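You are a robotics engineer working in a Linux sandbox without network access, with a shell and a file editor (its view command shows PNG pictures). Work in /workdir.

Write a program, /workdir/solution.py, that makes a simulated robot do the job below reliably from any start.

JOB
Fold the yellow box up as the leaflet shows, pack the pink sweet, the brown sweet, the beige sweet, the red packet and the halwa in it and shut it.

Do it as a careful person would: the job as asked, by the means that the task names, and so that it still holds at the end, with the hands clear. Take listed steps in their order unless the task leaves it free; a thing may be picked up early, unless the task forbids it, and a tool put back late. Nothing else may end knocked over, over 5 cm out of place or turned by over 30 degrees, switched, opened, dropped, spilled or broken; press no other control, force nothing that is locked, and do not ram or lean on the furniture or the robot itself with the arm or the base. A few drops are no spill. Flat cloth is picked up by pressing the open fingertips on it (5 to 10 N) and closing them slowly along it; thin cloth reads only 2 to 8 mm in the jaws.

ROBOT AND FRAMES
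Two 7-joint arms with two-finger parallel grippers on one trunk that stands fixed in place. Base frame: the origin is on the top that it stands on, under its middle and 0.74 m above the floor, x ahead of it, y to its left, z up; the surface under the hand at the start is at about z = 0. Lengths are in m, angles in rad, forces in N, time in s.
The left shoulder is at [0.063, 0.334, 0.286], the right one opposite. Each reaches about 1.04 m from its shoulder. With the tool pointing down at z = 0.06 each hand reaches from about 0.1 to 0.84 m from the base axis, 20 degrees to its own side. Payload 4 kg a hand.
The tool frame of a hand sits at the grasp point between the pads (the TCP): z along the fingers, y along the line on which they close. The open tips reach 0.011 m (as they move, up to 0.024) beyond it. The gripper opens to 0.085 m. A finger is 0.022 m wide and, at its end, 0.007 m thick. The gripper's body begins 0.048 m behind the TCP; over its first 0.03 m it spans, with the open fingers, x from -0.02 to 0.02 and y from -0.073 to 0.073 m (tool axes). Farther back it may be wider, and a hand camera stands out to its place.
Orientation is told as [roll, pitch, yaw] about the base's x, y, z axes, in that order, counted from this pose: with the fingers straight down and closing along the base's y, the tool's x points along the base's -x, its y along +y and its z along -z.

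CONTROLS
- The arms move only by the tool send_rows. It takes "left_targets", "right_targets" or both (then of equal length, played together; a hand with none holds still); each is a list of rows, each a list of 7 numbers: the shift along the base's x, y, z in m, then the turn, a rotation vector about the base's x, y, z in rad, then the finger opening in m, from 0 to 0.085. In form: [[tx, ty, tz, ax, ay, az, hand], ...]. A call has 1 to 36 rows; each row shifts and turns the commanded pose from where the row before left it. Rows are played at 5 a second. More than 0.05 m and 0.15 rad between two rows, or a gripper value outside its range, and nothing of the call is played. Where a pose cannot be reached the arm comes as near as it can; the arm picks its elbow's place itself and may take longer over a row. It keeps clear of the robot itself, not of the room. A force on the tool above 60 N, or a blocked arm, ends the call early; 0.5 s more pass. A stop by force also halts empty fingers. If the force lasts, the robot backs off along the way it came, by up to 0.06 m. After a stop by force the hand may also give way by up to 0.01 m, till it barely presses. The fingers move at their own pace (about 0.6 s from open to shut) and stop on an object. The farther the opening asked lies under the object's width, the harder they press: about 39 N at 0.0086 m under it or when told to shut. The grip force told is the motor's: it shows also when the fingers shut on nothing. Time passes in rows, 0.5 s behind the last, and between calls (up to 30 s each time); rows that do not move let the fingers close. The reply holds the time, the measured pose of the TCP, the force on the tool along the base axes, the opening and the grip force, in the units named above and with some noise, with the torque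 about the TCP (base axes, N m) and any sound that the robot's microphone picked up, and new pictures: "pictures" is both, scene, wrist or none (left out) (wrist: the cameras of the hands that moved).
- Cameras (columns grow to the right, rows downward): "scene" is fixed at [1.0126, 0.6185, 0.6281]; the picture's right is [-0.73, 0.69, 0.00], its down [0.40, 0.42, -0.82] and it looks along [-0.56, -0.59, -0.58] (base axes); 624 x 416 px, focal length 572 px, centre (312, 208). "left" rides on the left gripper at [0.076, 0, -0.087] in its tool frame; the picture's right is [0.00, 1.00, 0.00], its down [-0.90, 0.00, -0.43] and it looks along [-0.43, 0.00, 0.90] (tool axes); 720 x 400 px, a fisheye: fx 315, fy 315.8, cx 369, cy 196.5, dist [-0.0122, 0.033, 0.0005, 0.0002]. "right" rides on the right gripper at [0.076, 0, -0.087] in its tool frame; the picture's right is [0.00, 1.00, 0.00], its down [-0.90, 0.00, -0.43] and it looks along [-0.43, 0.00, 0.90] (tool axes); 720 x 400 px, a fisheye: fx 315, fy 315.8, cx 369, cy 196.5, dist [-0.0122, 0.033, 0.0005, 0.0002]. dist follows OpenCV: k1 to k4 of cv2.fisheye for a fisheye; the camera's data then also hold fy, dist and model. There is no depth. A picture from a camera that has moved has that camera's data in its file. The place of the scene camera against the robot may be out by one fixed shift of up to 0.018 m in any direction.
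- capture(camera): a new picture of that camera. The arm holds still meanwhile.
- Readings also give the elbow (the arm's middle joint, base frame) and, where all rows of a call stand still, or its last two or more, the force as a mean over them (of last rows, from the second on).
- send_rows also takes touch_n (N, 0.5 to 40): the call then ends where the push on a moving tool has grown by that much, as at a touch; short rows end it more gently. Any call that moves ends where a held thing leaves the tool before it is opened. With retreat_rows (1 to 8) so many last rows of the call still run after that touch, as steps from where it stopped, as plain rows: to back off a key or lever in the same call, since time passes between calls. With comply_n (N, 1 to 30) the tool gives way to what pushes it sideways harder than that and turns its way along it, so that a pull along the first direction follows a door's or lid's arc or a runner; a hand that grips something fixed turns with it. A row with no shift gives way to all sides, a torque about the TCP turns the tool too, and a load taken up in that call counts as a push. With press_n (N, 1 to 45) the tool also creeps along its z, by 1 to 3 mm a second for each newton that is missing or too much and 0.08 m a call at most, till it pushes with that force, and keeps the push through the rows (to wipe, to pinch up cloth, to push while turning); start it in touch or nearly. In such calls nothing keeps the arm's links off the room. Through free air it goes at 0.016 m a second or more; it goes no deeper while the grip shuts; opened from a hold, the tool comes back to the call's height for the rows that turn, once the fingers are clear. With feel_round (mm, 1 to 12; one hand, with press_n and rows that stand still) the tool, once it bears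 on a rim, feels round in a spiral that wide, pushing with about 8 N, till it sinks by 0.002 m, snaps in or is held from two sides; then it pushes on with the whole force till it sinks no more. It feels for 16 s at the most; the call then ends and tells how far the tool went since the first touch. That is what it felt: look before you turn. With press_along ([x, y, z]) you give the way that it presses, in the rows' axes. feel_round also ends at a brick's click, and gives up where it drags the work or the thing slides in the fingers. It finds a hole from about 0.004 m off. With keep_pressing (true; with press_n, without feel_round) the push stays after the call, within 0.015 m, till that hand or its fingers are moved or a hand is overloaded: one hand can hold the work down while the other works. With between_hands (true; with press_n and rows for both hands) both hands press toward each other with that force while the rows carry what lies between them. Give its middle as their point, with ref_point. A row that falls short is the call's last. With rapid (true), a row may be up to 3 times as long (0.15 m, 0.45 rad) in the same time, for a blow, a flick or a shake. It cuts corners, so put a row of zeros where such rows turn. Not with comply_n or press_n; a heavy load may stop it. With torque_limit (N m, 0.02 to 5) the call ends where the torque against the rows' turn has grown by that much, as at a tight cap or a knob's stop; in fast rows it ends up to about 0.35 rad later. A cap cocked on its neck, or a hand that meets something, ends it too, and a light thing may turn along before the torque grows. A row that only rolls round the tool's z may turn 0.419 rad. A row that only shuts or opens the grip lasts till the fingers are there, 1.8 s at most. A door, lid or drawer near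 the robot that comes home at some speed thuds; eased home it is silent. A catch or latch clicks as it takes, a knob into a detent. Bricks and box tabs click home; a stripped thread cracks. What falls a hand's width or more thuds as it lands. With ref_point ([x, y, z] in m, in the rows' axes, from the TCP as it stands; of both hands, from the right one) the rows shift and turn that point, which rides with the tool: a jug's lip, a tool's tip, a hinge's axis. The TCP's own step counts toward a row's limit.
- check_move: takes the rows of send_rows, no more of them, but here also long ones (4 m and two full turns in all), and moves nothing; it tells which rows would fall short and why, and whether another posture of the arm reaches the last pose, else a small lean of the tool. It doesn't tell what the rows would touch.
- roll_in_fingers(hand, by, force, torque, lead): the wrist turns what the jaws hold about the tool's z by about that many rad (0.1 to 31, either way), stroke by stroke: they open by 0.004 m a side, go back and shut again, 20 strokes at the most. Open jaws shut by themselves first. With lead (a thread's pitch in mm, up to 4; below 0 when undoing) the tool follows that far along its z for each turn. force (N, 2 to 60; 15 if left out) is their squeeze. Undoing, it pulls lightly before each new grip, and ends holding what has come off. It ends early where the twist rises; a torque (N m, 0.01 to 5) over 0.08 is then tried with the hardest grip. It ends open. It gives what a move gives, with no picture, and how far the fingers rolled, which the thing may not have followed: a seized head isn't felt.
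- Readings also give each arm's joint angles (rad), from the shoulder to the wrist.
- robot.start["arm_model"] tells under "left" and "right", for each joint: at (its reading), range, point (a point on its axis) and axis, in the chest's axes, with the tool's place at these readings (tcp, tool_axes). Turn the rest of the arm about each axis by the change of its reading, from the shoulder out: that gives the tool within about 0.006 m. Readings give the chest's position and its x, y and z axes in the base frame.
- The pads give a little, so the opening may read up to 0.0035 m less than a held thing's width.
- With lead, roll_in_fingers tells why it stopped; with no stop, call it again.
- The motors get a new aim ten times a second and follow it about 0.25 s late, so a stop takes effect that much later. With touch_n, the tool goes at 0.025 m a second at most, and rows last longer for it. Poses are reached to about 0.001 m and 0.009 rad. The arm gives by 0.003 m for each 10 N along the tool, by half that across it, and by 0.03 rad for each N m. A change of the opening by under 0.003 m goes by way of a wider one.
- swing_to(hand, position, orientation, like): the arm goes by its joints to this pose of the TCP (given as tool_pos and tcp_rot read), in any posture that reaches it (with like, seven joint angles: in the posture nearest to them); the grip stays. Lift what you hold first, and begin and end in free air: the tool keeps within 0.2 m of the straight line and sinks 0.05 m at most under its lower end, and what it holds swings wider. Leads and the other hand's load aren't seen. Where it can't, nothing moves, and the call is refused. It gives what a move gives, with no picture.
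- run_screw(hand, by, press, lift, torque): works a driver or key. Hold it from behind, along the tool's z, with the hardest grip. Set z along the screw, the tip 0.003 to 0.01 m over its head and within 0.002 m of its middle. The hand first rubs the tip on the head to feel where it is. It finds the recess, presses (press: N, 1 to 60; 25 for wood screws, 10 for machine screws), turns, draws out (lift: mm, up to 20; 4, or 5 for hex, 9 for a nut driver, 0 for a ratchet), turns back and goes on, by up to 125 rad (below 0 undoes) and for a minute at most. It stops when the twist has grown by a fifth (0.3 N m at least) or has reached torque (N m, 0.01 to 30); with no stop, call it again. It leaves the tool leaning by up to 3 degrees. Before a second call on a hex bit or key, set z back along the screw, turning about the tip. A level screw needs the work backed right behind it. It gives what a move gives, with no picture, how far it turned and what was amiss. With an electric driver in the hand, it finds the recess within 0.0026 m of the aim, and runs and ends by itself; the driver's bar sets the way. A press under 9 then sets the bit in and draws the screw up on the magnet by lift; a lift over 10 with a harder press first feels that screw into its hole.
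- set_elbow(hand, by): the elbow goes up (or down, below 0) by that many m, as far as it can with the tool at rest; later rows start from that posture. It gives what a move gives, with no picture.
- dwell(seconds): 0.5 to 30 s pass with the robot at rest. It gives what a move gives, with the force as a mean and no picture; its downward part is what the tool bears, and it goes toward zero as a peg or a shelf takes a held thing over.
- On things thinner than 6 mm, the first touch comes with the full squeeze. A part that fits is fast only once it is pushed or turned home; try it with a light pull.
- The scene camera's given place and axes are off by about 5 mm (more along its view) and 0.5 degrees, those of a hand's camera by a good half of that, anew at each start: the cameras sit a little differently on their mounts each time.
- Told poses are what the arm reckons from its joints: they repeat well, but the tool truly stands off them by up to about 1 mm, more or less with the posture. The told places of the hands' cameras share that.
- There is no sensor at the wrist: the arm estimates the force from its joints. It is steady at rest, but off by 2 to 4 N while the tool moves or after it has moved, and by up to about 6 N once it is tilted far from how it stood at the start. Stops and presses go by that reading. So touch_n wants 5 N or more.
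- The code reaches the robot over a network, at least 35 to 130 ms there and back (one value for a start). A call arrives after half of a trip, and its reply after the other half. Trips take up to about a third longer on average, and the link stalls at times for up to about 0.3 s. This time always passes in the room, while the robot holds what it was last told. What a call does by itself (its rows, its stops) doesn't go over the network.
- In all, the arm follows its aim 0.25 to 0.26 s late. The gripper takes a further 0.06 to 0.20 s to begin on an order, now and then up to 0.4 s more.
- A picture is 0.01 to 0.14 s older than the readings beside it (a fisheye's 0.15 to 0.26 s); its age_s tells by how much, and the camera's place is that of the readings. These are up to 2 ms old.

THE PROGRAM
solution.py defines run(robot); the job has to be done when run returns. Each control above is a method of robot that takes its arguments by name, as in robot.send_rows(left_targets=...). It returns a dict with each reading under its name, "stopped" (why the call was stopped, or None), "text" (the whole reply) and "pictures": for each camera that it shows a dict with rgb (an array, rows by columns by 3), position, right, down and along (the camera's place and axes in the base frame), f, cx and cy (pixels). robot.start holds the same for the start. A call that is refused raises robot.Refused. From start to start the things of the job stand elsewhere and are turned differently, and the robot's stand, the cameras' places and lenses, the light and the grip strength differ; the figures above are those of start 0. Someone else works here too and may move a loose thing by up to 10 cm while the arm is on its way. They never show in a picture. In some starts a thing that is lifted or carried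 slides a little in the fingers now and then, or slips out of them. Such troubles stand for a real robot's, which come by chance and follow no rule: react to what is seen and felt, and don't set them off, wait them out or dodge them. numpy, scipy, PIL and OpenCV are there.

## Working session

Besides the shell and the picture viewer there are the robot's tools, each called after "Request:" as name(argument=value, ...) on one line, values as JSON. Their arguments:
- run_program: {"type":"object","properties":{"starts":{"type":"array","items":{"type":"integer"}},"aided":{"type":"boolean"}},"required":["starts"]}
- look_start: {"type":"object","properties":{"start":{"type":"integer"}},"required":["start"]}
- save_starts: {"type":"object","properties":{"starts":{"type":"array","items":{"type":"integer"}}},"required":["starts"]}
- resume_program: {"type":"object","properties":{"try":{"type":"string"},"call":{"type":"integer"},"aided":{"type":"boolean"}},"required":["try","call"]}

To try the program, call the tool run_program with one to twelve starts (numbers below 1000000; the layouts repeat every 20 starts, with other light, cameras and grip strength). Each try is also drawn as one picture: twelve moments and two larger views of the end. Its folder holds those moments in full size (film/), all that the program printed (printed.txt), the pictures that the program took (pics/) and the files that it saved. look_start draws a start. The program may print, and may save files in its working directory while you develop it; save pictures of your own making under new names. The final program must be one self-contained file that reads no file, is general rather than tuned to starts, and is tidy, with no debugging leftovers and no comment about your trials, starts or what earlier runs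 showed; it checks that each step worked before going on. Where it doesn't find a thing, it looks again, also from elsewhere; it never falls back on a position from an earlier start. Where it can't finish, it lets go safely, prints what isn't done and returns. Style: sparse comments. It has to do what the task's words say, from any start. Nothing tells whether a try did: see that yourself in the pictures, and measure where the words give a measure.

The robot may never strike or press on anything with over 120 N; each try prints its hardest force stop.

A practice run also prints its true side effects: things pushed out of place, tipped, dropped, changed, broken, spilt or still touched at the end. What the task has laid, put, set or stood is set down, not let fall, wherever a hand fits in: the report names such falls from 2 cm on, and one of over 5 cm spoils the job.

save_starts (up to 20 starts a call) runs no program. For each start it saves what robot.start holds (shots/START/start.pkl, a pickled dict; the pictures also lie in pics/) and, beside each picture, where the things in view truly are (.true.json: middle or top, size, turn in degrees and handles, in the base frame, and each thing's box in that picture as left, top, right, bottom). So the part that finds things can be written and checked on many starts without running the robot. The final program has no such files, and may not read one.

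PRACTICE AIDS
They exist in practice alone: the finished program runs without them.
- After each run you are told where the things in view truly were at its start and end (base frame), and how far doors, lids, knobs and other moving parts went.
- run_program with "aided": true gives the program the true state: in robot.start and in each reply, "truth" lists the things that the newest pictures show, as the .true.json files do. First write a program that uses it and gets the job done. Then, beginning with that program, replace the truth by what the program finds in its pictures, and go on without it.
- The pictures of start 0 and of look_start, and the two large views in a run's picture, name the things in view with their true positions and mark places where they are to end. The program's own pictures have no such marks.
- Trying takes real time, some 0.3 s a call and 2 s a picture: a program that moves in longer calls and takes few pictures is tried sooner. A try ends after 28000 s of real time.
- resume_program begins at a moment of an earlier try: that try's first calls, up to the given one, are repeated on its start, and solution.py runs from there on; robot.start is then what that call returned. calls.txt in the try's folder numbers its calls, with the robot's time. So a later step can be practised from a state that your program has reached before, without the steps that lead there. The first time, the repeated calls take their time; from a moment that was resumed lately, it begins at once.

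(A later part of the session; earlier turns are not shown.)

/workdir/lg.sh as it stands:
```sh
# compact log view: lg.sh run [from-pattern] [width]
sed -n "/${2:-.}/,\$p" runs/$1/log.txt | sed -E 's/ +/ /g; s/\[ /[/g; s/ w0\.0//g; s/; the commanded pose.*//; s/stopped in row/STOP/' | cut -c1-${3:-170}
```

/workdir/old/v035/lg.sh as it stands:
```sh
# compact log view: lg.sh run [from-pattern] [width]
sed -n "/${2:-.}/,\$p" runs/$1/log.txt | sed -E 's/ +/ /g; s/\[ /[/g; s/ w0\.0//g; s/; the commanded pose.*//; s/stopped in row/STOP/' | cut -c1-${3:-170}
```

Request:
resume_program(try="052_start129", call=219, aided=true)

```text
start 129: the program ran to its end; ended at 656 s after 82 calls; force stops 0; side effects: none; picture: runs/057_start129/film.png
truly, at the start (base frame, m): yellow box middle [0.543, -0.017, 0.002], turned -147.0 degrees; sweet middle [0.426, 0.342, 0.014], turned 73.0 degrees; yellow box inside top [0.544, -0.018, 0.003], turned -147.0 degrees; sweet middle [0.453, 0.432, 0.014], turned 73.0 degrees; sweet middle [0.481, 0.523, 0.013], turned 73.0 degrees; red packet middle [0.546, 0.453, 0.014], turned 73.0 degrees; halwa middle [0.516, 0.358, 0.015], turned -17.0 degrees; sweet box leaflet middle [0.221, 0.001, 0.133], turned 84.0 degrees; yellow box right front ear middle [0.383, 0.006, 0.002], turned to -0.0 degrees (shut 90.0, open 0.0); yellow box right side middle [0.442, -0.083, 0.002], turned to -0.0 degrees (shut 90.0, open 0.0); yellow box front wall middle [0.485, 0.071, 0.002], turned to -0.0 degrees (shut 90.0, open 0.0); yellow box wall top middle [0.47, 0.094, 0.002], turned to -0.0 degrees (shut 90.0, open 0.0); yellow box inner wall middle [0.455, 0.117, 0.002], turned to -0.0 degrees (shut 90.0, open 0.0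); yellow box right back ear middle [0.5, -0.171, 0.002], turned to 0.0 degrees (shut 90.0, open 0.0); yellow box left front ear middle [0.584, 0.139, 0.002], turned to -0.0 degrees (shut 90.0, open 0.0); yellow box back wall middle [0.601, -0.105, 0.002], turned to -0.0 degrees (shut 90.0, open 0.0)
truly, at the end (base frame, m): yellow box middle [0.576, -0.046, 0.002], turned -180.0 degrees; sweet middle [0.634, -0.077, 0.013], turned 89.0 degrees; yellow box inside top [0.576, -0.048, 0.003], turned -180.0 degrees; sweet middle [0.579, -0.078, 0.013], turned 90.0 degrees; sweet middle [0.522, -0.08, 0.012], turned 90.0 degrees; red packet middle [0.613, -0.005, 0.013], turned -180.0 degrees; halwa middle [0.537, -0.008, 0.014], turned 46.0 degrees; yellow box lid flap middle [0.577, -0.131, 0.201], turned to 57.3 degrees (shut 90.0, open 0.0); yellow box lid middle [0.577, -0.153, 0.115], turned to 43.7 degrees (shut 90.0, open 0.0); yellow box left lid wing middle [0.666, -0.134, 0.117], turned to 98.7 degrees (shut 90.0, open 0.0); yellow box right lid wing middle [0.486, -0.135, 0.117], turned to 95.5 degrees (shut 90.0, open 0.0); yellow box wall top middle [0.576, 0.032, 0.05], turned to 86.8 degrees (shut 90.0, open 0.0); yellow box inner wall middle [0.576, 0.028, 0.026], turned to 92.3 degrees (shut 90.0, open 0.0); yellow box front wall middle [0.576, 0.035, 0.026], turned to 89.4 degrees (shut 90.0, open 0.0); yellow box right side middle [0.479, -0.047, 0.026], turned to 89.1 degrees (shut 90.0, open 0.0); yellow box back wall middle [0.577, -0.143, 0.02], turned to 50.3 degrees (shut 90.0, open 0.0)
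truly, parts that move: yellow box right front ear turns from 90 (shut) to 0 (open) degrees: -0 at the start, -68.1 to 146.1 on the way, 89.6 at the end; yellow box right side turns from 90 (shut) to 0 (open) degrees: -0 at the start, -0 to 157.6 on the way, 89.1 at the end; yellow box front wall turns from 90 (shut) to 0 (open) degrees: -0 at the start, -0.3 to 91.2 on the way, 89.4 at the end; yellow box wall top turns from 90 (shut) to 0 (open) degrees: -0 at the start, -0 to 91.3 on the way, 86.8 at the end; yellow box inner wall turns from 90 (shut) to 0 (open) degrees: -0 at the start, -0.4 to 143.2 on the way, 92.3 at the end; yellow box right back ear turns from 90 (shut) to 0 (open) degrees: 0 at the start, -68 to 143.4 on the way, 86.3 at the end; yellow box left front ear turns from 90 (shut) to 0 (open) degrees: -0 at the start, -66.4 to 143 on the way, 89.6 at the end; yellow box back wall turns from 90 (shut) to 0 (open) degrees: -0 at the start, -0.5 to 90.5 on the way, 50.3 at the end
```

```bash
cd /workdir && sh lg.sh 057_start129 . 170 | head -48
```

```text
# resumed (576 -46 0 t0) bw=50 lid=44 flap=57 fs=89 fbe=86 fw=99 ns=89 nbe=86 nw=96
 547.0 travel l[-96 346 269] e1 F[1 0 1] w85.2 
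# spot pink sweet span 0.25 0.49/0.61 at 568 400 4 NOTEXT err 475.8 74.3 56 true (634 -77 13 y89 t0)
# spot brown sweet span 0.25 0.65/0.59 at 556 363 4 NOTEXT err 441.0 19.0 89 true (575 -78 13 y90 t0)
# spot beige sweet span 0.25 0.66/0.64 at 241 213 24 NOTEXT err -256.1 199.4 -1 true (489 422 13 y78 t0)
# spot red packet span 0.25 0.57/0.58 at 526 399 24 NOTEXT err -57.9 3.2 -2 true (546 453 14 y73 t0)
# spot halwa span 0.25 0.83/-0.11 at 516 356 4 err 0.6 -1.9 0 true (516 358 15 y-17 t0)
 551.2 travel l[-127 526 269] e1 F[1 1 1] w85.2 
# spot pink sweet span 0.25 0.66/0.95 at 546 452 4 err 527.4 97.2 -16 true (634 -77 13 y89 t0)
# spot brown sweet span 0.25 0.76/0.96 at 544 453 4 err 531.0 31.0 -17 true (575 -78 13 y90 t0)
# spot beige sweet span 0.25 0.92/0.71 at 488 422 4 err -0.2 1.0 -1 true (489 422 13 y78 t0)
# spot red packet span 0.25 0.96/0.76 at 544 453 4 err -0.6 1.9 0 true (546 453 14 y73 t0)
 554.9 travel l[-88 468 100] e0 F[1 1 2] w62.4 
# spot beige sweet span 0.12 0.92/0.71 at 489 421 4 err -1.0 -0.2 -1 true (489 422 13 y78 t0)
 556.3 travel l[-88 467 50] e1 F[0 1 2] w62.4 
# spot beige sweet span 0.04 0.86/0.69 at 489 424 4 err 2.0 0.4 -1 true (489 422 13 y78 t0)
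 557.8 draw_clear l[-87 470 34] e0 F[-1 0 2] 
 561.0 draw_clear l[-109 475 34] e0 F[0 -1 2] 
 562.5 travel l[-108 475 100] e0 F[0 1 2] w61.6 
# spot beige sweet span 0.12 0.92/0.70 at 468 427 4 err -0.9 -0.8 -1 true (467 428 13 y78 t0)
 564.6 travel l[-109 473 51] e1 F[1 2 0] w61.6 
# spot beige sweet span 0.04 0.88/0.68 at 469 428 4 err 0.3 -1.5 -1 true (467 428 13 y78 t0)
 565.7 reach_down l[-107 474 35] e1 F[0 0 2] w61.6 
 567.3 reach_down l[-108 474 13] e1 F[0 0 2] w61.6 
 568.5 grip l[-107 474 13] e0 F[1 1 2] w40.0 
 grip beige sweet 0.04 2.7
 572.9 put_in l[-54 -33 73] e1 F[0 0 1] w40.0 
 follow None 0.77
 follow 0.12 0.77
# LOOK7 (576 -46 0) err (-1.5 -1.2 -0.2) fw=0/89 wt=0/87 iw=0/92 nfe=0/90
# spot beige sweet span 0.025 0.73/0.64 at 523 -79 64 err 1.0 -1.0 -0 true (522 -80 73 y91 t0)
 shift 1.0
 574.1 put_in l[-54 -33 73] e1 F[0 0 0] w40.0 
 577.3 put_in l[-54 -33 12] e1 F[0 1 1] w40.0 
 579.0 let_go l[-54 -33 101] e2 F[1 0 1] w46.0 
 580.3 travel l[-54 -33 100] e2 F[0 -1 2] w46.8 
# spot beige sweet span 0.12 0.87/0.77 at 523 -79 4 err 0.6 -1.0 1 true (522 -80 12 y90 t0)
 584.8 travel l[-32 499 101] e1 F[0 -1 1] w82.8 
# spot red packet span 0.12 0.87/0.74 at 546 453 4 err 0.0 -0.0 0 true (546 453 14 y73 t0)
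 586.1 travel l[-30 499 51] e1 F[1 -1 3] w82.8 
# spot red packet span 0.04 0.79/0.68 at 546 453 4 err 0.0 -0.0 0 true (546 453 14 y73 t0)
# spot red packet span 0.006 0.79/0.68 at 546 453 4 err 0.0 -0.0 0 true (546 453 14 y73 t0)
 587.4 reach_down l[-30 499 35] e1 F[1 -1 2] w82.8 
 589.0 reach_down l[-30 499 13] e1 F[1 -1 2] w82.8 
 590.2 grip l[-30 498 14] e1 F[0 1 2] w66.0 
 grip red packet 0.066 2.1
 594.6 put_in l[37 38 74] e2 F[1 0 1] w66.0 
 follow None 0.54
```

```bash
cd /workdir && python3 final.py && diff solution.py old/v051/final_solution.py; mkdir -p old/v058 && cp solution.py old/v058/final_solution.py && cp core.py model.py sight.py things.py fold.py lid.py pack.py old/v058/
```

```text
unused local sign cutting_plan
unused local name __init__
unused local state score
unused local reach score
unused local state misfit
unused local bleed misfit
unused local turns search
unused local shifts search
unused local maps search
unused local side slide
unused local axes slide
unused local eyes survey
unused local force prise
unused local force fold_over
unused local radius fold_over
unused local eyes get_ready
unused local box get_ready
unused globals []
unused methods []
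1316 lines, longest 132
239,240c239,240
<          'red packet': Kind(0.066, 0.046, 0.02, (158, 50, 40), (0.038, 0.038)),
<          'halwa': Kind(0.051, 0.051, 0.021, (212, 125, 29), (-0.04, 0.038))}
---
>          'red packet': Kind(0.066, 0.046, 0.02, (154, 42, 34), (0.038, 0.038)),
>          'halwa': Kind(0.051, 0.051, 0.021, (210, 121, 27), (-0.04, 0.038))}
550c550
<     plain = fit > max(0.58 if name == 'halwa' else 0.8, rival) and has_text(sight, kind, top, yaw)
---
>     plain = fit > max(0.7 if name == 'halwa' else 0.8, rival) and has_text(sight, kind, top, yaw)
1179,1194d1178
<     def crowded_side(self, name):
<         """The side (-1 or 1) on which a neighbour leaves no room for a finger, if it is one side only; else 0."""
<         lane = np.stack(np.meshgrid(ITEMS[name].width / 2 + np.r_[0.005, 0.02], [-0.012, 0, 0.012], 0), -1).reshape(-1, 3)
<         return sum(side for side in (-1, 1) if any(
<             np.all(2 * np.abs(item.local(self.seen[name].world(side * lane))[:, :2]) < ITEMS[other][:2], axis=1).any()
<             for other, item in self.seen.items() if other != name))
< 
<     def draw_clear(self, name, side):
<         """Slides a thing away from its neighbour under the shut fingertips."""
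<         item = self.seen[name]
<         top, shift = against(astride(item, ITEMS[name].height, 0), Z), item.axes @ X * -side * 0.022
<         firm = pressing('left', top, -5 * Z)
<         self.arms.go('left', top.shifted(Z * 0.025), top.shifted(Z * 0.025), top.shifted(Z * 0.01))
<         self.arms.go('left', firm, firm, firm.shifted(shift), firm.shifted(shift), top.shifted(shift + Z * 0.01), step=0.005)
<         self.seen[name] = Frame(*(item.origin + shift)[:2], item.yaw, item.origin[2])
< 
1225,1226c1209,1210
<         bumps = regrips = draws = 0
<         for attempt in attempts(16, f'the {name} cannot be put in the box'):
---
>         bumps = regrips = 0
>         for attempt in attempts(14, f'the {name} cannot be put in the box'):
1238,1242d1221
<                 continue
<             side = not inside and draws < 2 and self.crowded_side(name)
<             if side:
<                 self.draw_clear(name, side)
<                 draws += 1
```

Request:
run_program(starts=[128,140,141,142,143,144,145,146,147,148,149])

```text
start 128: the program ran to its end; ended at 667 s after 268 calls; force stops 0; side effects: none; picture: runs/058_start128/film.png
truly, at the start (base frame, m): yellow box middle [0.551, 0.004, 0.002], turned -151.0 degrees; sweet middle [0.476, 0.461, 0.014], turned -76.0 degrees; yellow box inside top [0.552, 0.003, 0.003], turned -151.0 degrees; sweet middle [0.498, 0.368, 0.014], turned -76.0 degrees; sweet middle [0.52, 0.276, 0.013], turned -76.0 degrees; red packet middle [0.429, 0.303, 0.014], turned -76.0 degrees; halwa middle [0.406, 0.401, 0.015], turned -166.0 degrees; sweet box leaflet middle [0.259, -0.05, 0.133], turned 97.0 degrees; yellow box right front ear middle [0.393, 0.041, 0.002], turned to -0.0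 degrees (shut 90.0, open 0.0); yellow box right side middle [0.445, -0.054, 0.002], turned to 0.0 degrees (shut 90.0, open 0.0); yellow box front wall middle [0.5, 0.097, 0.002], turned to -0.0 degrees (shut 90.0, open 0.0); yellow box wall top middle [0.487, 0.121, 0.002], turned to -0.0 degrees (shut 90.0, open 0.0); yellow box inner wall middle [0.474, 0.144, 0.002], turned to -0.0 degrees (shut 90.0, open 0.0); yellow box right back ear middle [0.495, -0.146, 0.002], turned to 0.0 degrees (shut 90.0, open 0.0); sweet tray middle [0.456, 0.361, 0.005], turned -166.0 degrees; yellow box back wall middle [0.601, -0.089, 0.002], turned to -0.0 degrees (shut 90.0, open 0.0)
truly, at the end (base frame, m): yellow box inside top [0.574, -0.042, 0.003], turned 179.0 degrees; yellow box wall top middle [0.574, 0.038, 0.05], turned to 84.6 degrees (shut 90.0, open 0.0); yellow box front wall middle [0.574, 0.041, 0.026], turned to 89.4 degrees (shut 90.0, open 0.0); yellow box inner wall middle [0.574, 0.034, 0.027], turned to 94.7 degrees (shut 90.0, open 0.0); yellow box lid flap middle [0.574, 0.03, 0.027], turned to 85.7 degrees (shut 90.0, open 0.0); yellow box lid middle [0.574, -0.048, 0.048], turned to 93.7 degrees (shut 90.0, open 0.0); yellow box back wall middle [0.573, -0.123, 0.026], turned to 87.5 degrees (shut 90.0, open 0.0); yellow box left back ear middle [0.643, -0.12, 0.026], turned to 89.4 degrees (shut 90.0, open 0.0); yellow box right side middle [0.477, -0.04, 0.026], turned to 89.4 degrees (shut 90.0, open 0.0); yellow box left lid wing middle [0.663, -0.046, 0.03], turned to 98.3 degrees (shut 90.0, open 0.0); yellow box left side middle [0.67, -0.042, 0.026], turned to 89.4 degrees (shut 90.0, open 0.0); sweet box leaflet middle [0.259, -0.05, 0.133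], turned 97.0 degrees; sweet tray middle [0.456, 0.361, 0.005], turned -166.0 degrees
truly, parts that move: yellow box right front ear turns from 90 (shut) to 0 (open) degrees: -0 at the start, -68 to 144.9 on the way, 89.6 at the end; yellow box right side turns from 90 (shut) to 0 (open) degrees: 0 at the start, 0 to 157.6 on the way, 89.4 at the end; yellow box front wall turns from 90 (shut) to 0 (open) degrees: -0 at the start, -0.3 to 90.8 on the way, 89.4 at the end; yellow box wall top turns from 90 (shut) to 0 (open) degrees: -0 at the start, -0 to 91.3 on the way, 84.6 at the end; yellow box inner wall turns from 90 (shut) to 0 (open) degrees: -0 at the start, -0.5 to 143.7 on the way, 94.7 at the end; yellow box right back ear turns from 90 (shut) to 0 (open) degrees: 0 at the start, -68 to 143.3 on the way, 89.4 at the end; yellow box back wall turns from 90 (shut) to 0 (open) degrees: -0 at the start, -0.4 to 90.5 on the way, 87.5 at the end; yellow box right lid wing turns from 90 (shut) to 0 (open) degrees: 0 at the start, 0 to 168.2 on the way, 98.7 at the end
The box is folded, packed and shut.

start 140: the program ran to its end; ended at 657 s after 275 calls; force stops 0; side effects: none; picture: runs/058_start140/film.png
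truly, at the start (base frame, m): yellow box middle [0.544, -0.019, 0.002], turned -167.0 degrees; sweet middle [0.582, 0.283, 0.014], turned -177.0 degrees; yellow box inside top [0.544, -0.021, 0.003], turned -167.0 degrees; sweet middle [0.487, 0.277, 0.014], turned -177.0 degrees; sweet middle [0.392, 0.272, 0.013], turned -177.0 degrees; red packet middle [0.436, 0.356, 0.014], turned -177.0 degrees; halwa middle [0.535, 0.362, 0.015], turned 93.0 degrees; sweet box leaflet middle [0.224, -0.055, 0.133], turned 93.0 degrees; yellow box right front ear middle [0.403, 0.059, 0.002], turned to -0.0 degrees (shut 90.0, open 0.0); yellow box right side middle [0.426, -0.046, 0.002], turned to 0.0 degrees (shut 90.0, open 0.0); yellow box front wall middle [0.521, 0.084, 0.002], turned to -0.0 degrees (shut 90.0, open 0.0); yellow box wall top middle [0.515, 0.111, 0.002], turned to -0.0 degrees (shut 90.0, open 0.0); yellow box inner wall middle [0.509, 0.137, 0.002], turned to 0.0 degrees (shut 90.0, open 0.0); yellow box right back ear middle [0.45, -0.148, 0.002], turned to 0.0 degrees (shut 90.0, open 0.0); sweet tray middle [0.488, 0.319, 0.005], turned 93.0 degrees; yellow box back wall middle [0.567, -0.122, 0.002], turned to -0.0 degrees (shut 90.0, open 0.0)
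truly, at the end (base frame, m): yellow box inside top [0.575, -0.045, 0.003], turned -180.0 degrees; yellow box wall top middle [0.575, 0.035, 0.05], turned to 84.0 degrees (shut 90.0, open 0.0); yellow box front wall middle [0.575, 0.039, 0.026], turned to 89.4 degrees (shut 90.0, open 0.0); yellow box inner wall middle [0.575, 0.032, 0.027], turned to 95.1 degrees (shut 90.0, open 0.0); yellow box lid flap middle [0.575, 0.028, 0.028], turned to 88.3 degrees (shut 90.0, open 0.0); yellow box lid middle [0.575, -0.049, 0.048], turned to 91.7 degrees (shut 90.0, open 0.0); yellow box back wall middle [0.575, -0.125, 0.026], turned to 89.2 degrees (shut 90.0, open 0.0); yellow box left back ear middle [0.645, -0.121, 0.026], turned to 89.5 degrees (shut 90.0, open 0.0); yellow box right side middle [0.478, -0.044, 0.026], turned to 89.3 degrees (shut 90.0, open 0.0); yellow box left lid wing middle [0.664, -0.046, 0.03], turned to 98.4 degrees (shut 90.0, open 0.0); yellow box left side middle [0.672, -0.043, 0.026], turned to 89.3 degrees (shut 90.0, open 0.0); sweet tray middle [0.488, 0.319, 0.005], turned 93.0 degrees; sweet box leaflet middle [0.224, -0.055, 0.133], turned 93.0 degrees
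truly, parts that move: yellow box right front ear turns from 90 (shut) to 0 (open) degrees: -0 at the start, -63.9 to 145.7 on the way, 89.6 at the end; yellow box right side turns from 90 (shut) to 0 (open) degrees: 0 at the start, 0 to 156.4 on the way, 89.3 at the end; yellow box front wall turns from 90 (shut) to 0 (open) degrees: -0 at the start, -0.3 to 90.6 on the way, 89.4 at the end; yellow box wall top turns from 90 (shut) to 0 (open) degrees: -0 at the start, -0 to 90.7 on the way, 84 at the end; yellow box inner wall turns from 90 (shut) to 0 (open) degrees: 0 at the start, -0.3 to 143.9 on the way, 95.1 at the end; yellow box right back ear turns from 90 (shut) to 0 (open) degrees: 0 at the start, -63.9 to 142.9 on the way, 89.5 at the end; yellow box back wall turns from 90 (shut) to 0 (open) degrees: -0 at the start, -0.2 to 90.5 on the way, 89.2 at the end; yellow box right lid wing turns from 90 (shut) to 0 (open) degrees: 0 at the start, 0 to 166 on the way, 97.7 at the end
The box is folded, packed and shut.

start 141: the program ran to its end; ended at 729 s after 317 calls; force stops 0; side effects: sesame bar was dropped, not set down; sweet was let fall 6 cm into its place; picture: runs/058_start141/film.png
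truly, at the start (base frame, m): yellow box middle [0.553, -0.084, 0.002], turned -152.0 degrees; sweet middle [0.465, 0.377, 0.014], turned 179.0 degrees; yellow box inside top [0.554, -0.086, 0.003], turned -152.0 degrees; sweet middle [0.37, 0.378, 0.014], turned 179.0 degrees; sweet middle [0.275, 0.38, 0.013], turned 179.0 degrees; red packet middle [0.324, 0.461, 0.014], turned 179.0 degrees; halwa middle [0.424, 0.459, 0.015], turned 89.0 degrees; sweet box leaflet middle [0.265, -0.082, 0.133], turned 97.0 degrees; yellow box right front ear middle [0.396, -0.046, 0.002], turned to -0.0 degrees (shut 90.0, open 0.0); sweet tray middle [0.373, 0.42, 0.005], turned 89.0 degrees; yellow box inner wall middle [0.479, 0.057, 0.002], turned to -0.0 degrees (shut 90.0, open 0.0); yellow box wall top middle [0.491, 0.033, 0.002], turned to -0.0 degrees (shut 90.0, open 0.0); yellow box front wall middle [0.504, 0.009, 0.002], turned to -0.0 degrees (shut 90.0, open 0.0); yellow box right side middle [0.446, -0.141, 0.002], turned to 0.0 degrees (shut 90.0, open 0.0); yellow box left front ear middle [0.61, 0.067, 0.002], turned to -0.0 degrees (shut 90.0, open 0.0); yellow box left side middle [0.66, -0.028, 0.002], turned to 0.0 degrees (shut 90.0, open 0.0)
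truly, at the end (base frame, m): yellow box inside top [0.576, -0.048, 0.003], turned 180.0 degrees; yellow box wall top middle [0.576, 0.033, 0.05], turned to 83.8 degrees (shut 90.0, open 0.0); yellow box front wall middle [0.576, 0.036, 0.026], turned to 89.4 degrees (shut 90.0, open 0.0); yellow box inner wall middle [0.576, 0.029, 0.027], turned to 95.7 degrees (shut 90.0, open 0.0); yellow box lid flap middle [0.576, 0.025, 0.025], turned to 87.3 degrees (shut 90.0, open 0.0); yellow box back wall middle [0.575, -0.128, 0.026], turned to 89.3 degrees (shut 90.0, open 0.0); yellow box lid middle [0.576, -0.052, 0.047], turned to 92.4 degrees (shut 90.0, open 0.0); yellow box left back ear middle [0.645, -0.125, 0.026], turned to 89.5 degrees (shut 90.0, open 0.0); yellow box right side middle [0.479, -0.046, 0.026], turned to 89.4 degrees (shut 90.0, open 0.0); yellow box left lid wing middle [0.664, -0.049, 0.029], turned to 100.0 degrees (shut 90.0, open 0.0); yellow box left side middle [0.672, -0.046, 0.026], turned to 89.4 degrees (shut 90.0, open 0.0); sweet box leaflet middle [0.265, -0.082, 0.133], turned 97.0 degrees; sweet tray middle [0.373, 0.42, 0.005], turned 89.0 degrees
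truly, parts that move: yellow box right front ear turns from 90 (shut) to 0 (open) degrees: -0 at the start, -63.4 to 143.4 on the way, 89.6 at the end; yellow box inner wall turns from 90 (shut) to 0 (open) degrees: -0 at the start, -0.4 to 142.1 on the way, 95.7 at the end; yellow box wall top turns from 90 (shut) to 0 (open) degrees: -0 at the start, -0 to 90.7 on the way, 83.8 at the end; yellow box front wall turns from 90 (shut) to 0 (open) degrees: -0 at the start, -0.3 to 90.6 on the way, 89.4 at the end; yellow box right side turns from 90 (shut) to 0 (open) degrees: 0 at the start, 0 to 156.2 on the way, 89.4 at the end; yellow box left front ear turns from 90 (shut) to 0 (open) degrees: -0 at the start, -68.7 to 144.1 on the way, 89.6 at the end; yellow box left side turns from 90 (shut) to 0 (open) degrees: 0 at the start, 0 to 157.8 on the way, 89.4 at the end; yellow box right back ear turns from 90 (shut) to 0 (open) degrees: 0 at the start, -63.4 to 144.6 on the way, 89.5 at the end
The box is folded, packed and shut.

start 142: the program ran to its end; ended at 771 s after 323 calls; force stops 0; side effects: none; picture: runs/058_start142/film.png
truly, at the start (base frame, m): yellow box middle [0.575, 0.099, 0.002], turned -36.0 degrees; sweet middle [0.558, 0.49, 0.014], turned 180.0 degrees; yellow box inside top [0.576, 0.101, 0.003], turned -36.0 degrees; sweet middle [0.463, 0.49, 0.014], turned 180.0 degrees; sweet middle [0.368, 0.49, 0.013], turned 180.0 degrees; red packet middle [0.416, 0.572, 0.014], turned 180.0 degrees; halwa middle [0.516, 0.572, 0.015], turned 90.0 degrees; sweet box leaflet middle [0.268, 0.014, 0.133], turned 75.0 degrees; sweet tray middle [0.466, 0.532, 0.005], turned 90.0 degrees; yellow box left front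 ear middle [0.414, 0.084, 0.002], turned to -0.0 degrees (shut 90.0, open 0.0); yellow box inner wall middle [0.48, -0.03, 0.002], turned to -0.0 degrees (shut 90.0, open 0.0); yellow box wall top middle [0.496, -0.008, 0.002], turned to -0.0 degrees (shut 90.0, open 0.0); yellow box front wall middle [0.512, 0.014, 0.002], turned to -0.0 degrees (shut 90.0, open 0.0); yellow box left side middle [0.477, 0.171, 0.002], turned to 0.0 degrees (shut 90.0, open 0.0); yellow box right front ear middle [0.608, -0.058, 0.002], turned to -0.0 degrees (shut 90.0, open 0.0); yellow box left back ear middle [0.54, 0.256, 0.002], turned to 0.0 degrees (shut 90.0, open 0.0)
truly, at the end (base frame, m): yellow box inside top [0.573, -0.047, 0.003], turned -180.0 degrees; yellow box wall top middle [0.572, 0.033, 0.05], turned to 84.3 degrees (shut 90.0, open 0.0); yellow box front wall middle [0.572, 0.036, 0.026], turned to 89.4 degrees (shut 90.0, open 0.0); yellow box inner wall middle [0.572, 0.029, 0.027], turned to 95.0 degrees (shut 90.0, open 0.0); yellow box lid flap middle [0.572, 0.025, 0.025], turned to 87.2 degrees (shut 90.0, open 0.0); yellow box lid middle [0.573, -0.051, 0.047], turned to 92.6 degrees (shut 90.0, open 0.0); yellow box back wall middle [0.573, -0.128, 0.026], turned to 89.1 degrees (shut 90.0, open 0.0); yellow box left back ear middle [0.643, -0.124, 0.026], turned to 89.5 degrees (shut 90.0, open 0.0); yellow box right side middle [0.476, -0.046, 0.026], turned to 89.4 degrees (shut 90.0, open 0.0); yellow box left lid wing middle [0.663, -0.048, 0.029], turned to 97.3 degrees (shut 90.0, open 0.0); yellow box left side middle [0.67, -0.045, 0.026], turned to 89.4 degrees (shut 90.0, open 0.0); sweet box leaflet middle [0.268, 0.014, 0.133], turned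 75.0 degrees
truly, parts that move: yellow box left front ear turns from 90 (shut) to 0 (open) degrees: -0 at the start, -68.4 to 142.6 on the way, 89.6 at the end; yellow box inner wall turns from 90 (shut) to 0 (open) degrees: -0 at the start, -0.3 to 146.8 on the way, 95 at the end; yellow box wall top turns from 90 (shut) to 0 (open) degrees: -0 at the start, -0 to 91.5 on the way, 84.3 at the end; yellow box front wall turns from 90 (shut) to 0 (open) degrees: -0 at the start, -0.3 to 90.8 on the way, 89.4 at the end; yellow box left side turns from 90 (shut) to 0 (open) degrees: 0 at the start, 0 to 157.8 on the way, 89.4 at the end; yellow box right front ear turns from 90 (shut) to 0 (open) degrees: -0 at the start, -68.2 to 145.9 on the way, 89.6 at the end; yellow box left back ear turns from 90 (shut) to 0 (open) degrees: 0 at the start, -68.4 to 146.1 on the way, 89.5 at the end; yellow box right side turns from 90 (shut) to 0 (open) degrees: 0 at the start, 0 to 157.6 on the way, 89.4 at the end
The box is folded, packed and shut.

start 143: the program ran to its end; ended at 662 s after 271 calls; force stops 0; side effects: none; picture: runs/058_start143/film.png
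truly, at the start (base frame, m): yellow box middle [0.54, -0.046, 0.002], turned 171.0 degrees; sweet middle [0.517, 0.307, 0.014], turned 154.0 degrees; yellow box inside top [0.54, -0.047, 0.003], turned 171.0 degrees; sweet middle [0.432, 0.348, 0.014], turned 154.0 degrees; sweet middle [0.347, 0.39, 0.013], turned 154.0 degrees; red packet middle [0.426, 0.443, 0.014], turned 154.0 degrees; halwa middle [0.516, 0.399, 0.015], turned 64.0 degrees; sweet box leaflet middle [0.196, -0.007, 0.133], turned 89.0 degrees; yellow box right front ear middle [0.439, 0.08, 0.002], turned to -0.0 degrees (shut 90.0, open 0.0); yellow box right side middle [0.421, -0.026, 0.002], turned to 0.0 degrees (shut 90.0, open 0.0); sweet tray middle [0.453, 0.385, 0.005], turned 64.0 degrees; yellow box right back ear middle [0.404, -0.13, 0.002], turned to 0.0 degrees (shut 90.0, open 0.0); yellow box front wall middle [0.558, 0.059, 0.002], turned to -0.0 degrees (shut 90.0, open 0.0); yellow box wall top middle [0.562, 0.086, 0.002], turned to -0.0 degrees (shut 90.0, open 0.0); yellow box inner wall middle [0.567, 0.112, 0.002], turned to -0.0 degrees (shut 90.0, open 0.0); yellow box back wall middle [0.523, -0.15, 0.002], turned to -0.0 degrees (shut 90.0, open 0.0)
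truly, at the end (base frame, m): yellow box inside top [0.581, -0.043, 0.003], turned -180.0 degrees; yellow box wall top middle [0.58, 0.037, 0.05], turned to 84.6 degrees (shut 90.0, open 0.0); yellow box front wall middle [0.58, 0.041, 0.026], turned to 89.4 degrees (shut 90.0, open 0.0); yellow box inner wall middle [0.58, 0.034, 0.027], turned to 94.5 degrees (shut 90.0, open 0.0); yellow box lid flap middle [0.58, 0.029, 0.026], turned to 85.7 degrees (shut 90.0, open 0.0); yellow box back wall middle [0.581, -0.124, 0.026], turned to 87.5 degrees (shut 90.0, open 0.0); yellow box lid middle [0.581, -0.048, 0.048], turned to 94.0 degrees (shut 90.0, open 0.0); yellow box left back ear middle [0.651, -0.119, 0.026], turned to 89.5 degrees (shut 90.0, open 0.0); yellow box right side middle [0.484, -0.042, 0.026], turned to 89.5 degrees (shut 90.0, open 0.0); yellow box left lid wing middle [0.67, -0.045, 0.029], turned to 97.8 degrees (shut 90.0, open 0.0); yellow box left side middle [0.677, -0.04, 0.026], turned to 89.5 degrees (shut 90.0, open 0.0); sweet tray middle [0.453, 0.385, 0.005], turned 64.0 degrees; sweet box leaflet middle [0.196, -0.007, 0.133], turned 89.0 degrees
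truly, parts that move: yellow box right front ear turns from 90 (shut) to 0 (open) degrees: -0 at the start, -55 to 142.9 on the way, 89.6 at the end; yellow box right side turns from 90 (shut) to 0 (open) degrees: 0 at the start, 0 to 153.7 on the way, 89.5 at the end; yellow box right back ear turns from 90 (shut) to 0 (open) degrees: 0 at the start, -55 to 144.3 on the way, 89.5 at the end; yellow box front wall turns from 90 (shut) to 0 (open) degrees: -0 at the start, -0.3 to 91.3 on the way, 89.4 at the end; yellow box wall top turns from 90 (shut) to 0 (open) degrees: -0 at the start, -0 to 91.5 on the way, 84.6 at the end; yellow box inner wall turns from 90 (shut) to 0 (open) degrees: -0 at the start, -0.6 to 144.4 on the way, 94.5 at the end; yellow box back wall turns from 90 (shut) to 0 (open) degrees: -0 at the start, -0.2 to 90.5 on the way, 87.5 at the end; yellow box lid turns from 90 (shut) to 0 (open) degrees: 0 at the start, -0.2 to 94 on the way, 94 at the end
The box is folded, packed and shut.

start 144: the program ran to its end; ended at 634 s after 267 calls; force stops 0; side effects: none; picture: runs/058_start144/film.png
truly, at the start (base frame, m): yellow box middle [0.536, -0.065, 0.002], turned -170.0 degrees; sweet middle [0.61, 0.363, 0.014], turned -126.0 degrees; yellow box inside top [0.536, -0.067, 0.003], turned -170.0 degrees; sweet middle [0.554, 0.286, 0.014], turned -126.0 degrees; sweet middle [0.499, 0.209, 0.013], turned -126.0 degrees; red packet middle [0.46, 0.296, 0.014], turned -126.0 degrees; halwa middle [0.519, 0.377, 0.015], turned 144.0 degrees; yellow box back wall middle [0.555, -0.169, 0.002], turned to -0.0 degrees (shut 90.0, open 0.0); yellow box right side middle [0.417, -0.087, 0.002], turned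 to 0.0 degrees (shut 90.0, open 0.0); yellow box left side middle [0.655, -0.043, 0.002], turned to 0.0 degrees (shut 90.0, open 0.0); yellow box front wall middle [0.517, 0.039, 0.002], turned to -0.0 degrees (shut 90.0, open 0.0); yellow box right back ear middle [0.437, -0.19, 0.002], turned to 0.0 degrees (shut 90.0, open 0.0); yellow box left back ear middle [0.674, -0.146, 0.002], turned to 0.0 degrees (shut 90.0, open 0.0); yellow box wall top middle [0.512, 0.066, 0.002], turned to -0.0 degrees (shut 90.0, open 0.0); yellow box lid middle [0.573, -0.268, 0.002], turned to 0.0 degrees (shut 90.0, open 0.0); yellow box right front ear middle [0.398, 0.019, 0.002], turned to -0.0 degrees (shut 90.0, open 0.0)
truly, at the end (base frame, m): yellow box inside top [0.577, -0.047, 0.003], turned -179.0 degrees; yellow box wall top middle [0.576, 0.034, 0.05], turned to 84.3 degrees (shut 90.0, open 0.0); yellow box front wall middle [0.576, 0.037, 0.026], turned to 89.4 degrees (shut 90.0, open 0.0); yellow box inner wall middle [0.576, 0.03, 0.027], turned to 94.9 degrees (shut 90.0, open 0.0); yellow box lid flap middle [0.576, 0.026, 0.027], turned to 87.1 degrees (shut 90.0, open 0.0); yellow box lid middle [0.577, -0.051, 0.048], turned to 92.6 degrees (shut 90.0, open 0.0); yellow box back wall middle [0.578, -0.127, 0.026], turned to 88.3 degrees (shut 90.0, open 0.0); yellow box left back ear middle [0.648, -0.123, 0.026], turned to 89.5 degrees (shut 90.0, open 0.0); yellow box right side middle [0.48, -0.046, 0.026], turned to 89.3 degrees (shut 90.0, open 0.0); yellow box left lid wing middle [0.667, -0.047, 0.03], turned to 98.4 degrees (shut 90.0, open 0.0); yellow box left side middle [0.674, -0.044, 0.026], turned to 89.3 degrees (shut 90.0, open 0.0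); sweet tray middle [0.522, 0.313, 0.005], turned 144.0 degrees; sweet box leaflet middle [0.218, -0.054, 0.133], turned 86.0 degrees
truly, parts that move: yellow box back wall turns from 90 (shut) to 0 (open) degrees: -0 at the start, -0.1 to 90.5 on the way, 88.3 at the end; yellow box right side turns from 90 (shut) to 0 (open) degrees: 0 at the start, 0 to 155.9 on the way, 89.3 at the end; yellow box left side turns from 90 (shut) to 0 (open) degrees: 0 at the start, 0 to 157.7 on the way, 89.3 at the end; yellow box front wall turns from 90 (shut) to 0 (open) degrees: -0 at the start, -0.3 to 90.6 on the way, 89.4 at the end; yellow box right back ear turns from 90 (shut) to 0 (open) degrees: 0 at the start, -62.4 to 145.8 on the way, 89.5 at the end; yellow box left back ear turns from 90 (shut) to 0 (open) degrees: 0 at the start, -68 to 143.5 on the way, 89.5 at the end; yellow box wall top turns from 90 (shut) to 0 (open) degrees: -0 at the start, -0 to 91.1 on the way, 84.3 at the end; yellow box lid turns from 90 (shut) to 0 (open) degrees: 0 at the start, -0.2 to 92.6 on the way, 92.6 at the end
The box is folded, packed and shut.

start 145: the program ran to its end; ended at 654 s after 267 calls; force stops 0; side effects: none; picture: runs/058_start145/film.png
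truly, at the start (base frame, m): yellow box middle [0.546, -0.129, 0.002], turned 171.0 degrees; sweet middle [0.453, 0.347, 0.014], turned -25.0 degrees; yellow box inside top [0.545, -0.13, 0.003], turned 171.0 degrees; sweet middle [0.539, 0.307, 0.014], turned -25.0 degrees; sweet middle [0.626, 0.268, 0.013], turned -25.0 degrees; red packet middle [0.548, 0.213, 0.014], turned -25.0 degrees; halwa middle [0.457, 0.255, 0.015], turned -115.0 degrees; sweet box leaflet middle [0.285, -0.135, 0.133], turned 87.0 degrees; sweet tray middle [0.519, 0.27, 0.005], turned -115.0 degrees; yellow box right front ear middle [0.444, -0.003, 0.002], turned to -0.0 degrees (shut 90.0, open 0.0); yellow box right side middle [0.427, -0.109, 0.002], turned to 0.0 degrees (shut 90.0, open 0.0); yellow box right back ear middle [0.41, -0.213, 0.002], turned to 0.0 degrees (shut 90.0, open 0.0); yellow box front wall middle [0.563, -0.024, 0.002], turned to -0.0 degrees (shut 90.0, open 0.0); yellow box wall top middle [0.567, 0.003, 0.002], turned to -0.0 degrees (shut 90.0, open 0.0); yellow box inner wall middle [0.571, 0.029, 0.002], turned to 0.0 degrees (shut 90.0, open 0.0); yellow box back wall middle [0.529, -0.233, 0.002], turned to -0.0 degrees (shut 90.0, open 0.0)
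truly, at the end (base frame, m): yellow box inside top [0.577, -0.051, 0.003], turned -179.0 degrees; yellow box wall top middle [0.576, 0.029, 0.05], turned to 84.6 degrees (shut 90.0, open 0.0); yellow box front wall middle [0.576, 0.032, 0.026], turned to 89.4 degrees (shut 90.0, open 0.0); yellow box inner wall middle [0.576, 0.025, 0.027], turned to 94.5 degrees (shut 90.0, open 0.0); yellow box lid flap middle [0.576, 0.021, 0.027], turned to 87.9 degrees (shut 90.0, open 0.0); yellow box lid middle [0.577, -0.055, 0.048], turned to 92.2 degrees (shut 90.0, open 0.0); yellow box back wall middle [0.578, -0.131, 0.026], turned to 89.0 degrees (shut 90.0, open 0.0); yellow box left back ear middle [0.648, -0.127, 0.026], turned to 89.5 degrees (shut 90.0, open 0.0); yellow box right side middle [0.48, -0.051, 0.026], turned to 89.3 degrees (shut 90.0, open 0.0); yellow box left lid wing middle [0.666, -0.051, 0.03], turned to 98.2 degrees (shut 90.0, open 0.0); yellow box left side middle [0.674, -0.048, 0.026], turned to 89.3 degrees (shut 90.0, open 0.0); sweet tray middle [0.519, 0.27, 0.005], turned -115.0 degrees; sweet box leaflet middle [0.285, -0.135, 0.133], turned 87.0 degrees
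truly, parts that move: yellow box right front ear turns from 90 (shut) to 0 (open) degrees: -0 at the start, -56.2 to 144.3 on the way, 89.6 at the end; yellow box right side turns from 90 (shut) to 0 (open) degrees: 0 at the start, 0 to 154 on the way, 89.3 at the end; yellow box right back ear turns from 90 (shut) to 0 (open) degrees: 0 at the start, -56.1 to 144.1 on the way, 89.5 at the end; yellow box front wall turns from 90 (shut) to 0 (open) degrees: -0 at the start, -0.3 to 90.6 on the way, 89.4 at the end; yellow box wall top turns from 90 (shut) to 0 (open) degrees: -0 at the start, -0 to 90.5 on the way, 84.6 at the end; yellow box inner wall turns from 90 (shut) to 0 (open) degrees: 0 at the start, -0.3 to 144.2 on the way, 94.5 at the end; yellow box back wall turns from 90 (shut) to 0 (open) degrees: -0 at the start, -0.3 to 90.5 on the way, 89 at the end; yellow box lid turns from 90 (shut) to 0 (open) degrees: 0 at the start, -0.1 to 92.2 on the way, 92.2 at the end
The box is folded, packed and shut.

start 146: the program ran to its end; ended at 654 s after 267 calls; force stops 0; side effects: none; picture: runs/058_start146/film.png
truly, at the start (base frame, m): yellow box middle [0.54, -0.089, 0.002], turned -170.0 degrees; sweet middle [0.55, 0.163, 0.014], turned 104.0 degrees; yellow box inside top [0.54, -0.091, 0.003], turned -170.0 degrees; sweet middle [0.527, 0.255, 0.014], turned 104.0 degrees; sweet middle [0.503, 0.347, 0.013], turned 104.0 degrees; red packet middle [0.594, 0.321, 0.014], turned 104.0 degrees; halwa middle [0.619, 0.225, 0.015], turned 14.0 degrees; sweet tray middle [0.568, 0.263, 0.005], turned 14.0 degrees; sweet box leaflet middle [0.235, -0.19, 0.133], turned 92.0 degrees; yellow box right front ear middle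 [0.403, -0.004, 0.002], turned to -0.0 degrees (shut 90.0, open 0.0); yellow box right side middle [0.421, -0.11, 0.002], turned to 0.0 degrees (shut 90.0, open 0.0); yellow box front wall middle [0.522, 0.015, 0.002], turned to -0.0 degrees (shut 90.0, open 0.0); yellow box right back ear middle [0.439, -0.213, 0.002], turned to 0.0 degrees (shut 90.0, open 0.0); yellow box wall top middle [0.518, 0.042, 0.002], turned to -0.0 degrees (shut 90.0, open 0.0); yellow box inner wall middle [0.513, 0.068, 0.002], turned to -0.0 degrees (shut 90.0, open 0.0); yellow box back wall middle [0.558, -0.194, 0.002], turned to -0.0 degrees (shut 90.0, open 0.0)
truly, at the end (base frame, m): yellow box inside top [0.579, -0.038, 0.003], turned -180.0 degrees; yellow box wall top middle [0.578, 0.042, 0.05], turned to 83.4 degrees (shut 90.0, open 0.0); yellow box front wall middle [0.578, 0.046, 0.026], turned to 89.5 degrees (shut 90.0, open 0.0); yellow box inner wall middle [0.578, 0.039, 0.027], turned to 96.2 degrees (shut 90.0, open 0.0); yellow box lid flap middle [0.578, 0.035, 0.027], turned to 87.0 degrees (shut 90.0, open 0.0); yellow box lid middle [0.579, -0.042, 0.048], turned to 92.4 degrees (shut 90.0, open 0.0); yellow box back wall middle [0.579, -0.118, 0.026], turned to 88.6 degrees (shut 90.0, open 0.0); yellow box left back ear middle [0.649, -0.114, 0.026], turned to 89.5 degrees (shut 90.0, open 0.0); yellow box right side middle [0.482, -0.037, 0.026], turned to 89.3 degrees (shut 90.0, open 0.0); yellow box left lid wing middle [0.668, -0.039, 0.03], turned to 98.2 degrees (shut 90.0, open 0.0); yellow box left side middle [0.675, -0.036, 0.026], turned to 89.3 degrees (shut 90.0, open 0.0); sweet tray middle [0.568, 0.263, 0.005], turned 14.0 degrees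; sweet box leaflet middle [0.235, -0.19, 0.133], turned 92.0 degrees
truly, parts that move: yellow box right front ear turns from 90 (shut) to 0 (open) degrees: -0 at the start, -63.6 to 145.7 on the way, 89.6 at the end; yellow box right side turns from 90 (shut) to 0 (open) degrees: 0 at the start, 0 to 156.3 on the way, 89.3 at the end; yellow box front wall turns from 90 (shut) to 0 (open) degrees: -0 at the start, -0.3 to 90.6 on the way, 89.5 at the end; yellow box right back ear turns from 90 (shut) to 0 (open) degrees: 0 at the start, -63.6 to 142.5 on the way, 89.5 at the end; yellow box wall top turns from 90 (shut) to 0 (open) degrees: -0 at the start, -0 to 90.6 on the way, 83.4 at the end; yellow box inner wall turns from 90 (shut) to 0 (open) degrees: -0 at the start, -0.5 to 145.4 on the way, 96.2 at the end; yellow box back wall turns from 90 (shut) to 0 (open) degrees: -0 at the start, -0.6 to 90.6 on the way, 88.6 at the end; yellow box lid turns from 90 (shut) to 0 (open) degrees: 0 at the start, -0.2 to 92.4 on the way, 92.4 at the end
The box is folded, packed and shut.

start 147: the program ran to its end; ended at 637 s after 274 calls; force stops 0; side effects: none; picture: runs/058_start147/film.png
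truly, at the start (base frame, m): yellow box middle [0.607, -0.142, 0.002], turned -172.0 degrees; sweet middle [0.489, 0.341, 0.014], turned -10.0 degrees; yellow box inside top [0.607, -0.144, 0.003], turned -172.0 degrees; sweet middle [0.582, 0.325, 0.014], turned -10.0 degrees; sweet middle [0.676, 0.308, 0.013], turned -10.0 degrees; red packet middle [0.614, 0.236, 0.014], turned -10.0 degrees; halwa middle [0.516, 0.253, 0.015], turned -100.0 degrees; sweet box leaflet middle [0.27, -0.172, 0.133], turned 101.0 degrees; sweet tray middle [0.572, 0.284, 0.005], turned -100.0 degrees; yellow box right front ear middle [0.473, -0.052, 0.002], turned to -0.0 degrees (shut 90.0, open 0.0); yellow box right side middle [0.487, -0.158, 0.002], turned to 0.0 degrees (shut 90.0, open 0.0); yellow box front wall middle [0.593, -0.037, 0.002], turned to -0.0 degrees (shut 90.0, open 0.0); yellow box wall top middle [0.589, -0.01, 0.002], turned to -0.0 degrees (shut 90.0, open 0.0); yellow box inner wall middle [0.586, 0.016, 0.002], turned to -0.0 degrees (shut 90.0, open 0.0); yellow box right back ear middle [0.501, -0.262, 0.002], turned to 0.0 degrees (shut 90.0, open 0.0)
truly, at the end (base frame, m): yellow box inside top [0.577, -0.041, 0.003], turned 179.0 degrees; yellow box wall top middle [0.577, 0.039, 0.05], turned to 85.3 degrees (shut 90.0, open 0.0); yellow box front wall middle [0.577, 0.043, 0.026], turned to 89.4 degrees (shut 90.0, open 0.0); yellow box inner wall middle [0.577, 0.035, 0.027], turned to 93.8 degrees (shut 90.0, open 0.0); yellow box lid flap middle [0.577, 0.032, 0.026], turned to 88.2 degrees (shut 90.0, open 0.0); yellow box lid middle [0.577, -0.045, 0.047], turned to 91.9 degrees (shut 90.0, open 0.0); yellow box back wall middle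 [0.576, -0.121, 0.026], turned to 89.6 degrees (shut 90.0, open 0.0); yellow box left back ear middle [0.646, -0.118, 0.026], turned to 89.6 degrees (shut 90.0, open 0.0); yellow box right side middle [0.48, -0.038, 0.026], turned to 89.3 degrees (shut 90.0, open 0.0); yellow box left lid wing middle [0.666, -0.043, 0.029], turned to 99.0 degrees (shut 90.0, open 0.0); yellow box left side middle [0.673, -0.04, 0.026], turned to 89.3 degrees (shut 90.0, open 0.0); sweet tray middle [0.572, 0.284, 0.005], turned -100.0 degrees; sweet box leaflet middle [0.27, -0.172, 0.133], turned 101.0 degrees
truly, parts that move: yellow box right front ear turns from 90 (shut) to 0 (open) degrees: -0 at the start, -56.3 to 142.9 on the way, 89.6 at the end; yellow box right side turns from 90 (shut) to 0 (open) degrees: 0 at the start, 0 to 154 on the way, 89.3 at the end; yellow box front wall turns from 90 (shut) to 0 (open) degrees: -0 at the start, -0.3 to 91.2 on the way, 89.4 at the end; yellow box wall top turns from 90 (shut) to 0 (open) degrees: -0 at the start, -0 to 91.1 on the way, 85.3 at the end; yellow box inner wall turns from 90 (shut) to 0 (open) degrees: -0 at the start, -0.4 to 144.5 on the way, 93.8 at the end; yellow box right back ear turns from 90 (shut) to 0 (open) degrees: 0 at the start, -56.2 to 144.7 on the way, 89.6 at the end; yellow box back wall turns from 90 (shut) to 0 (open) degrees: -0 at the start, -0.3 to 90.5 on the way, 89.6 at the end; yellow box right lid wing turns from 90 (shut) to 0 (open) degrees: 0 at the start, 0 to 164.4 on the way, 96.7 at the end
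The box is folded, packed and shut.

start 148: the program ran to its end; ended at 677 s after 291 calls; force stops 0; side effects: none; picture: runs/058_start148/film.png
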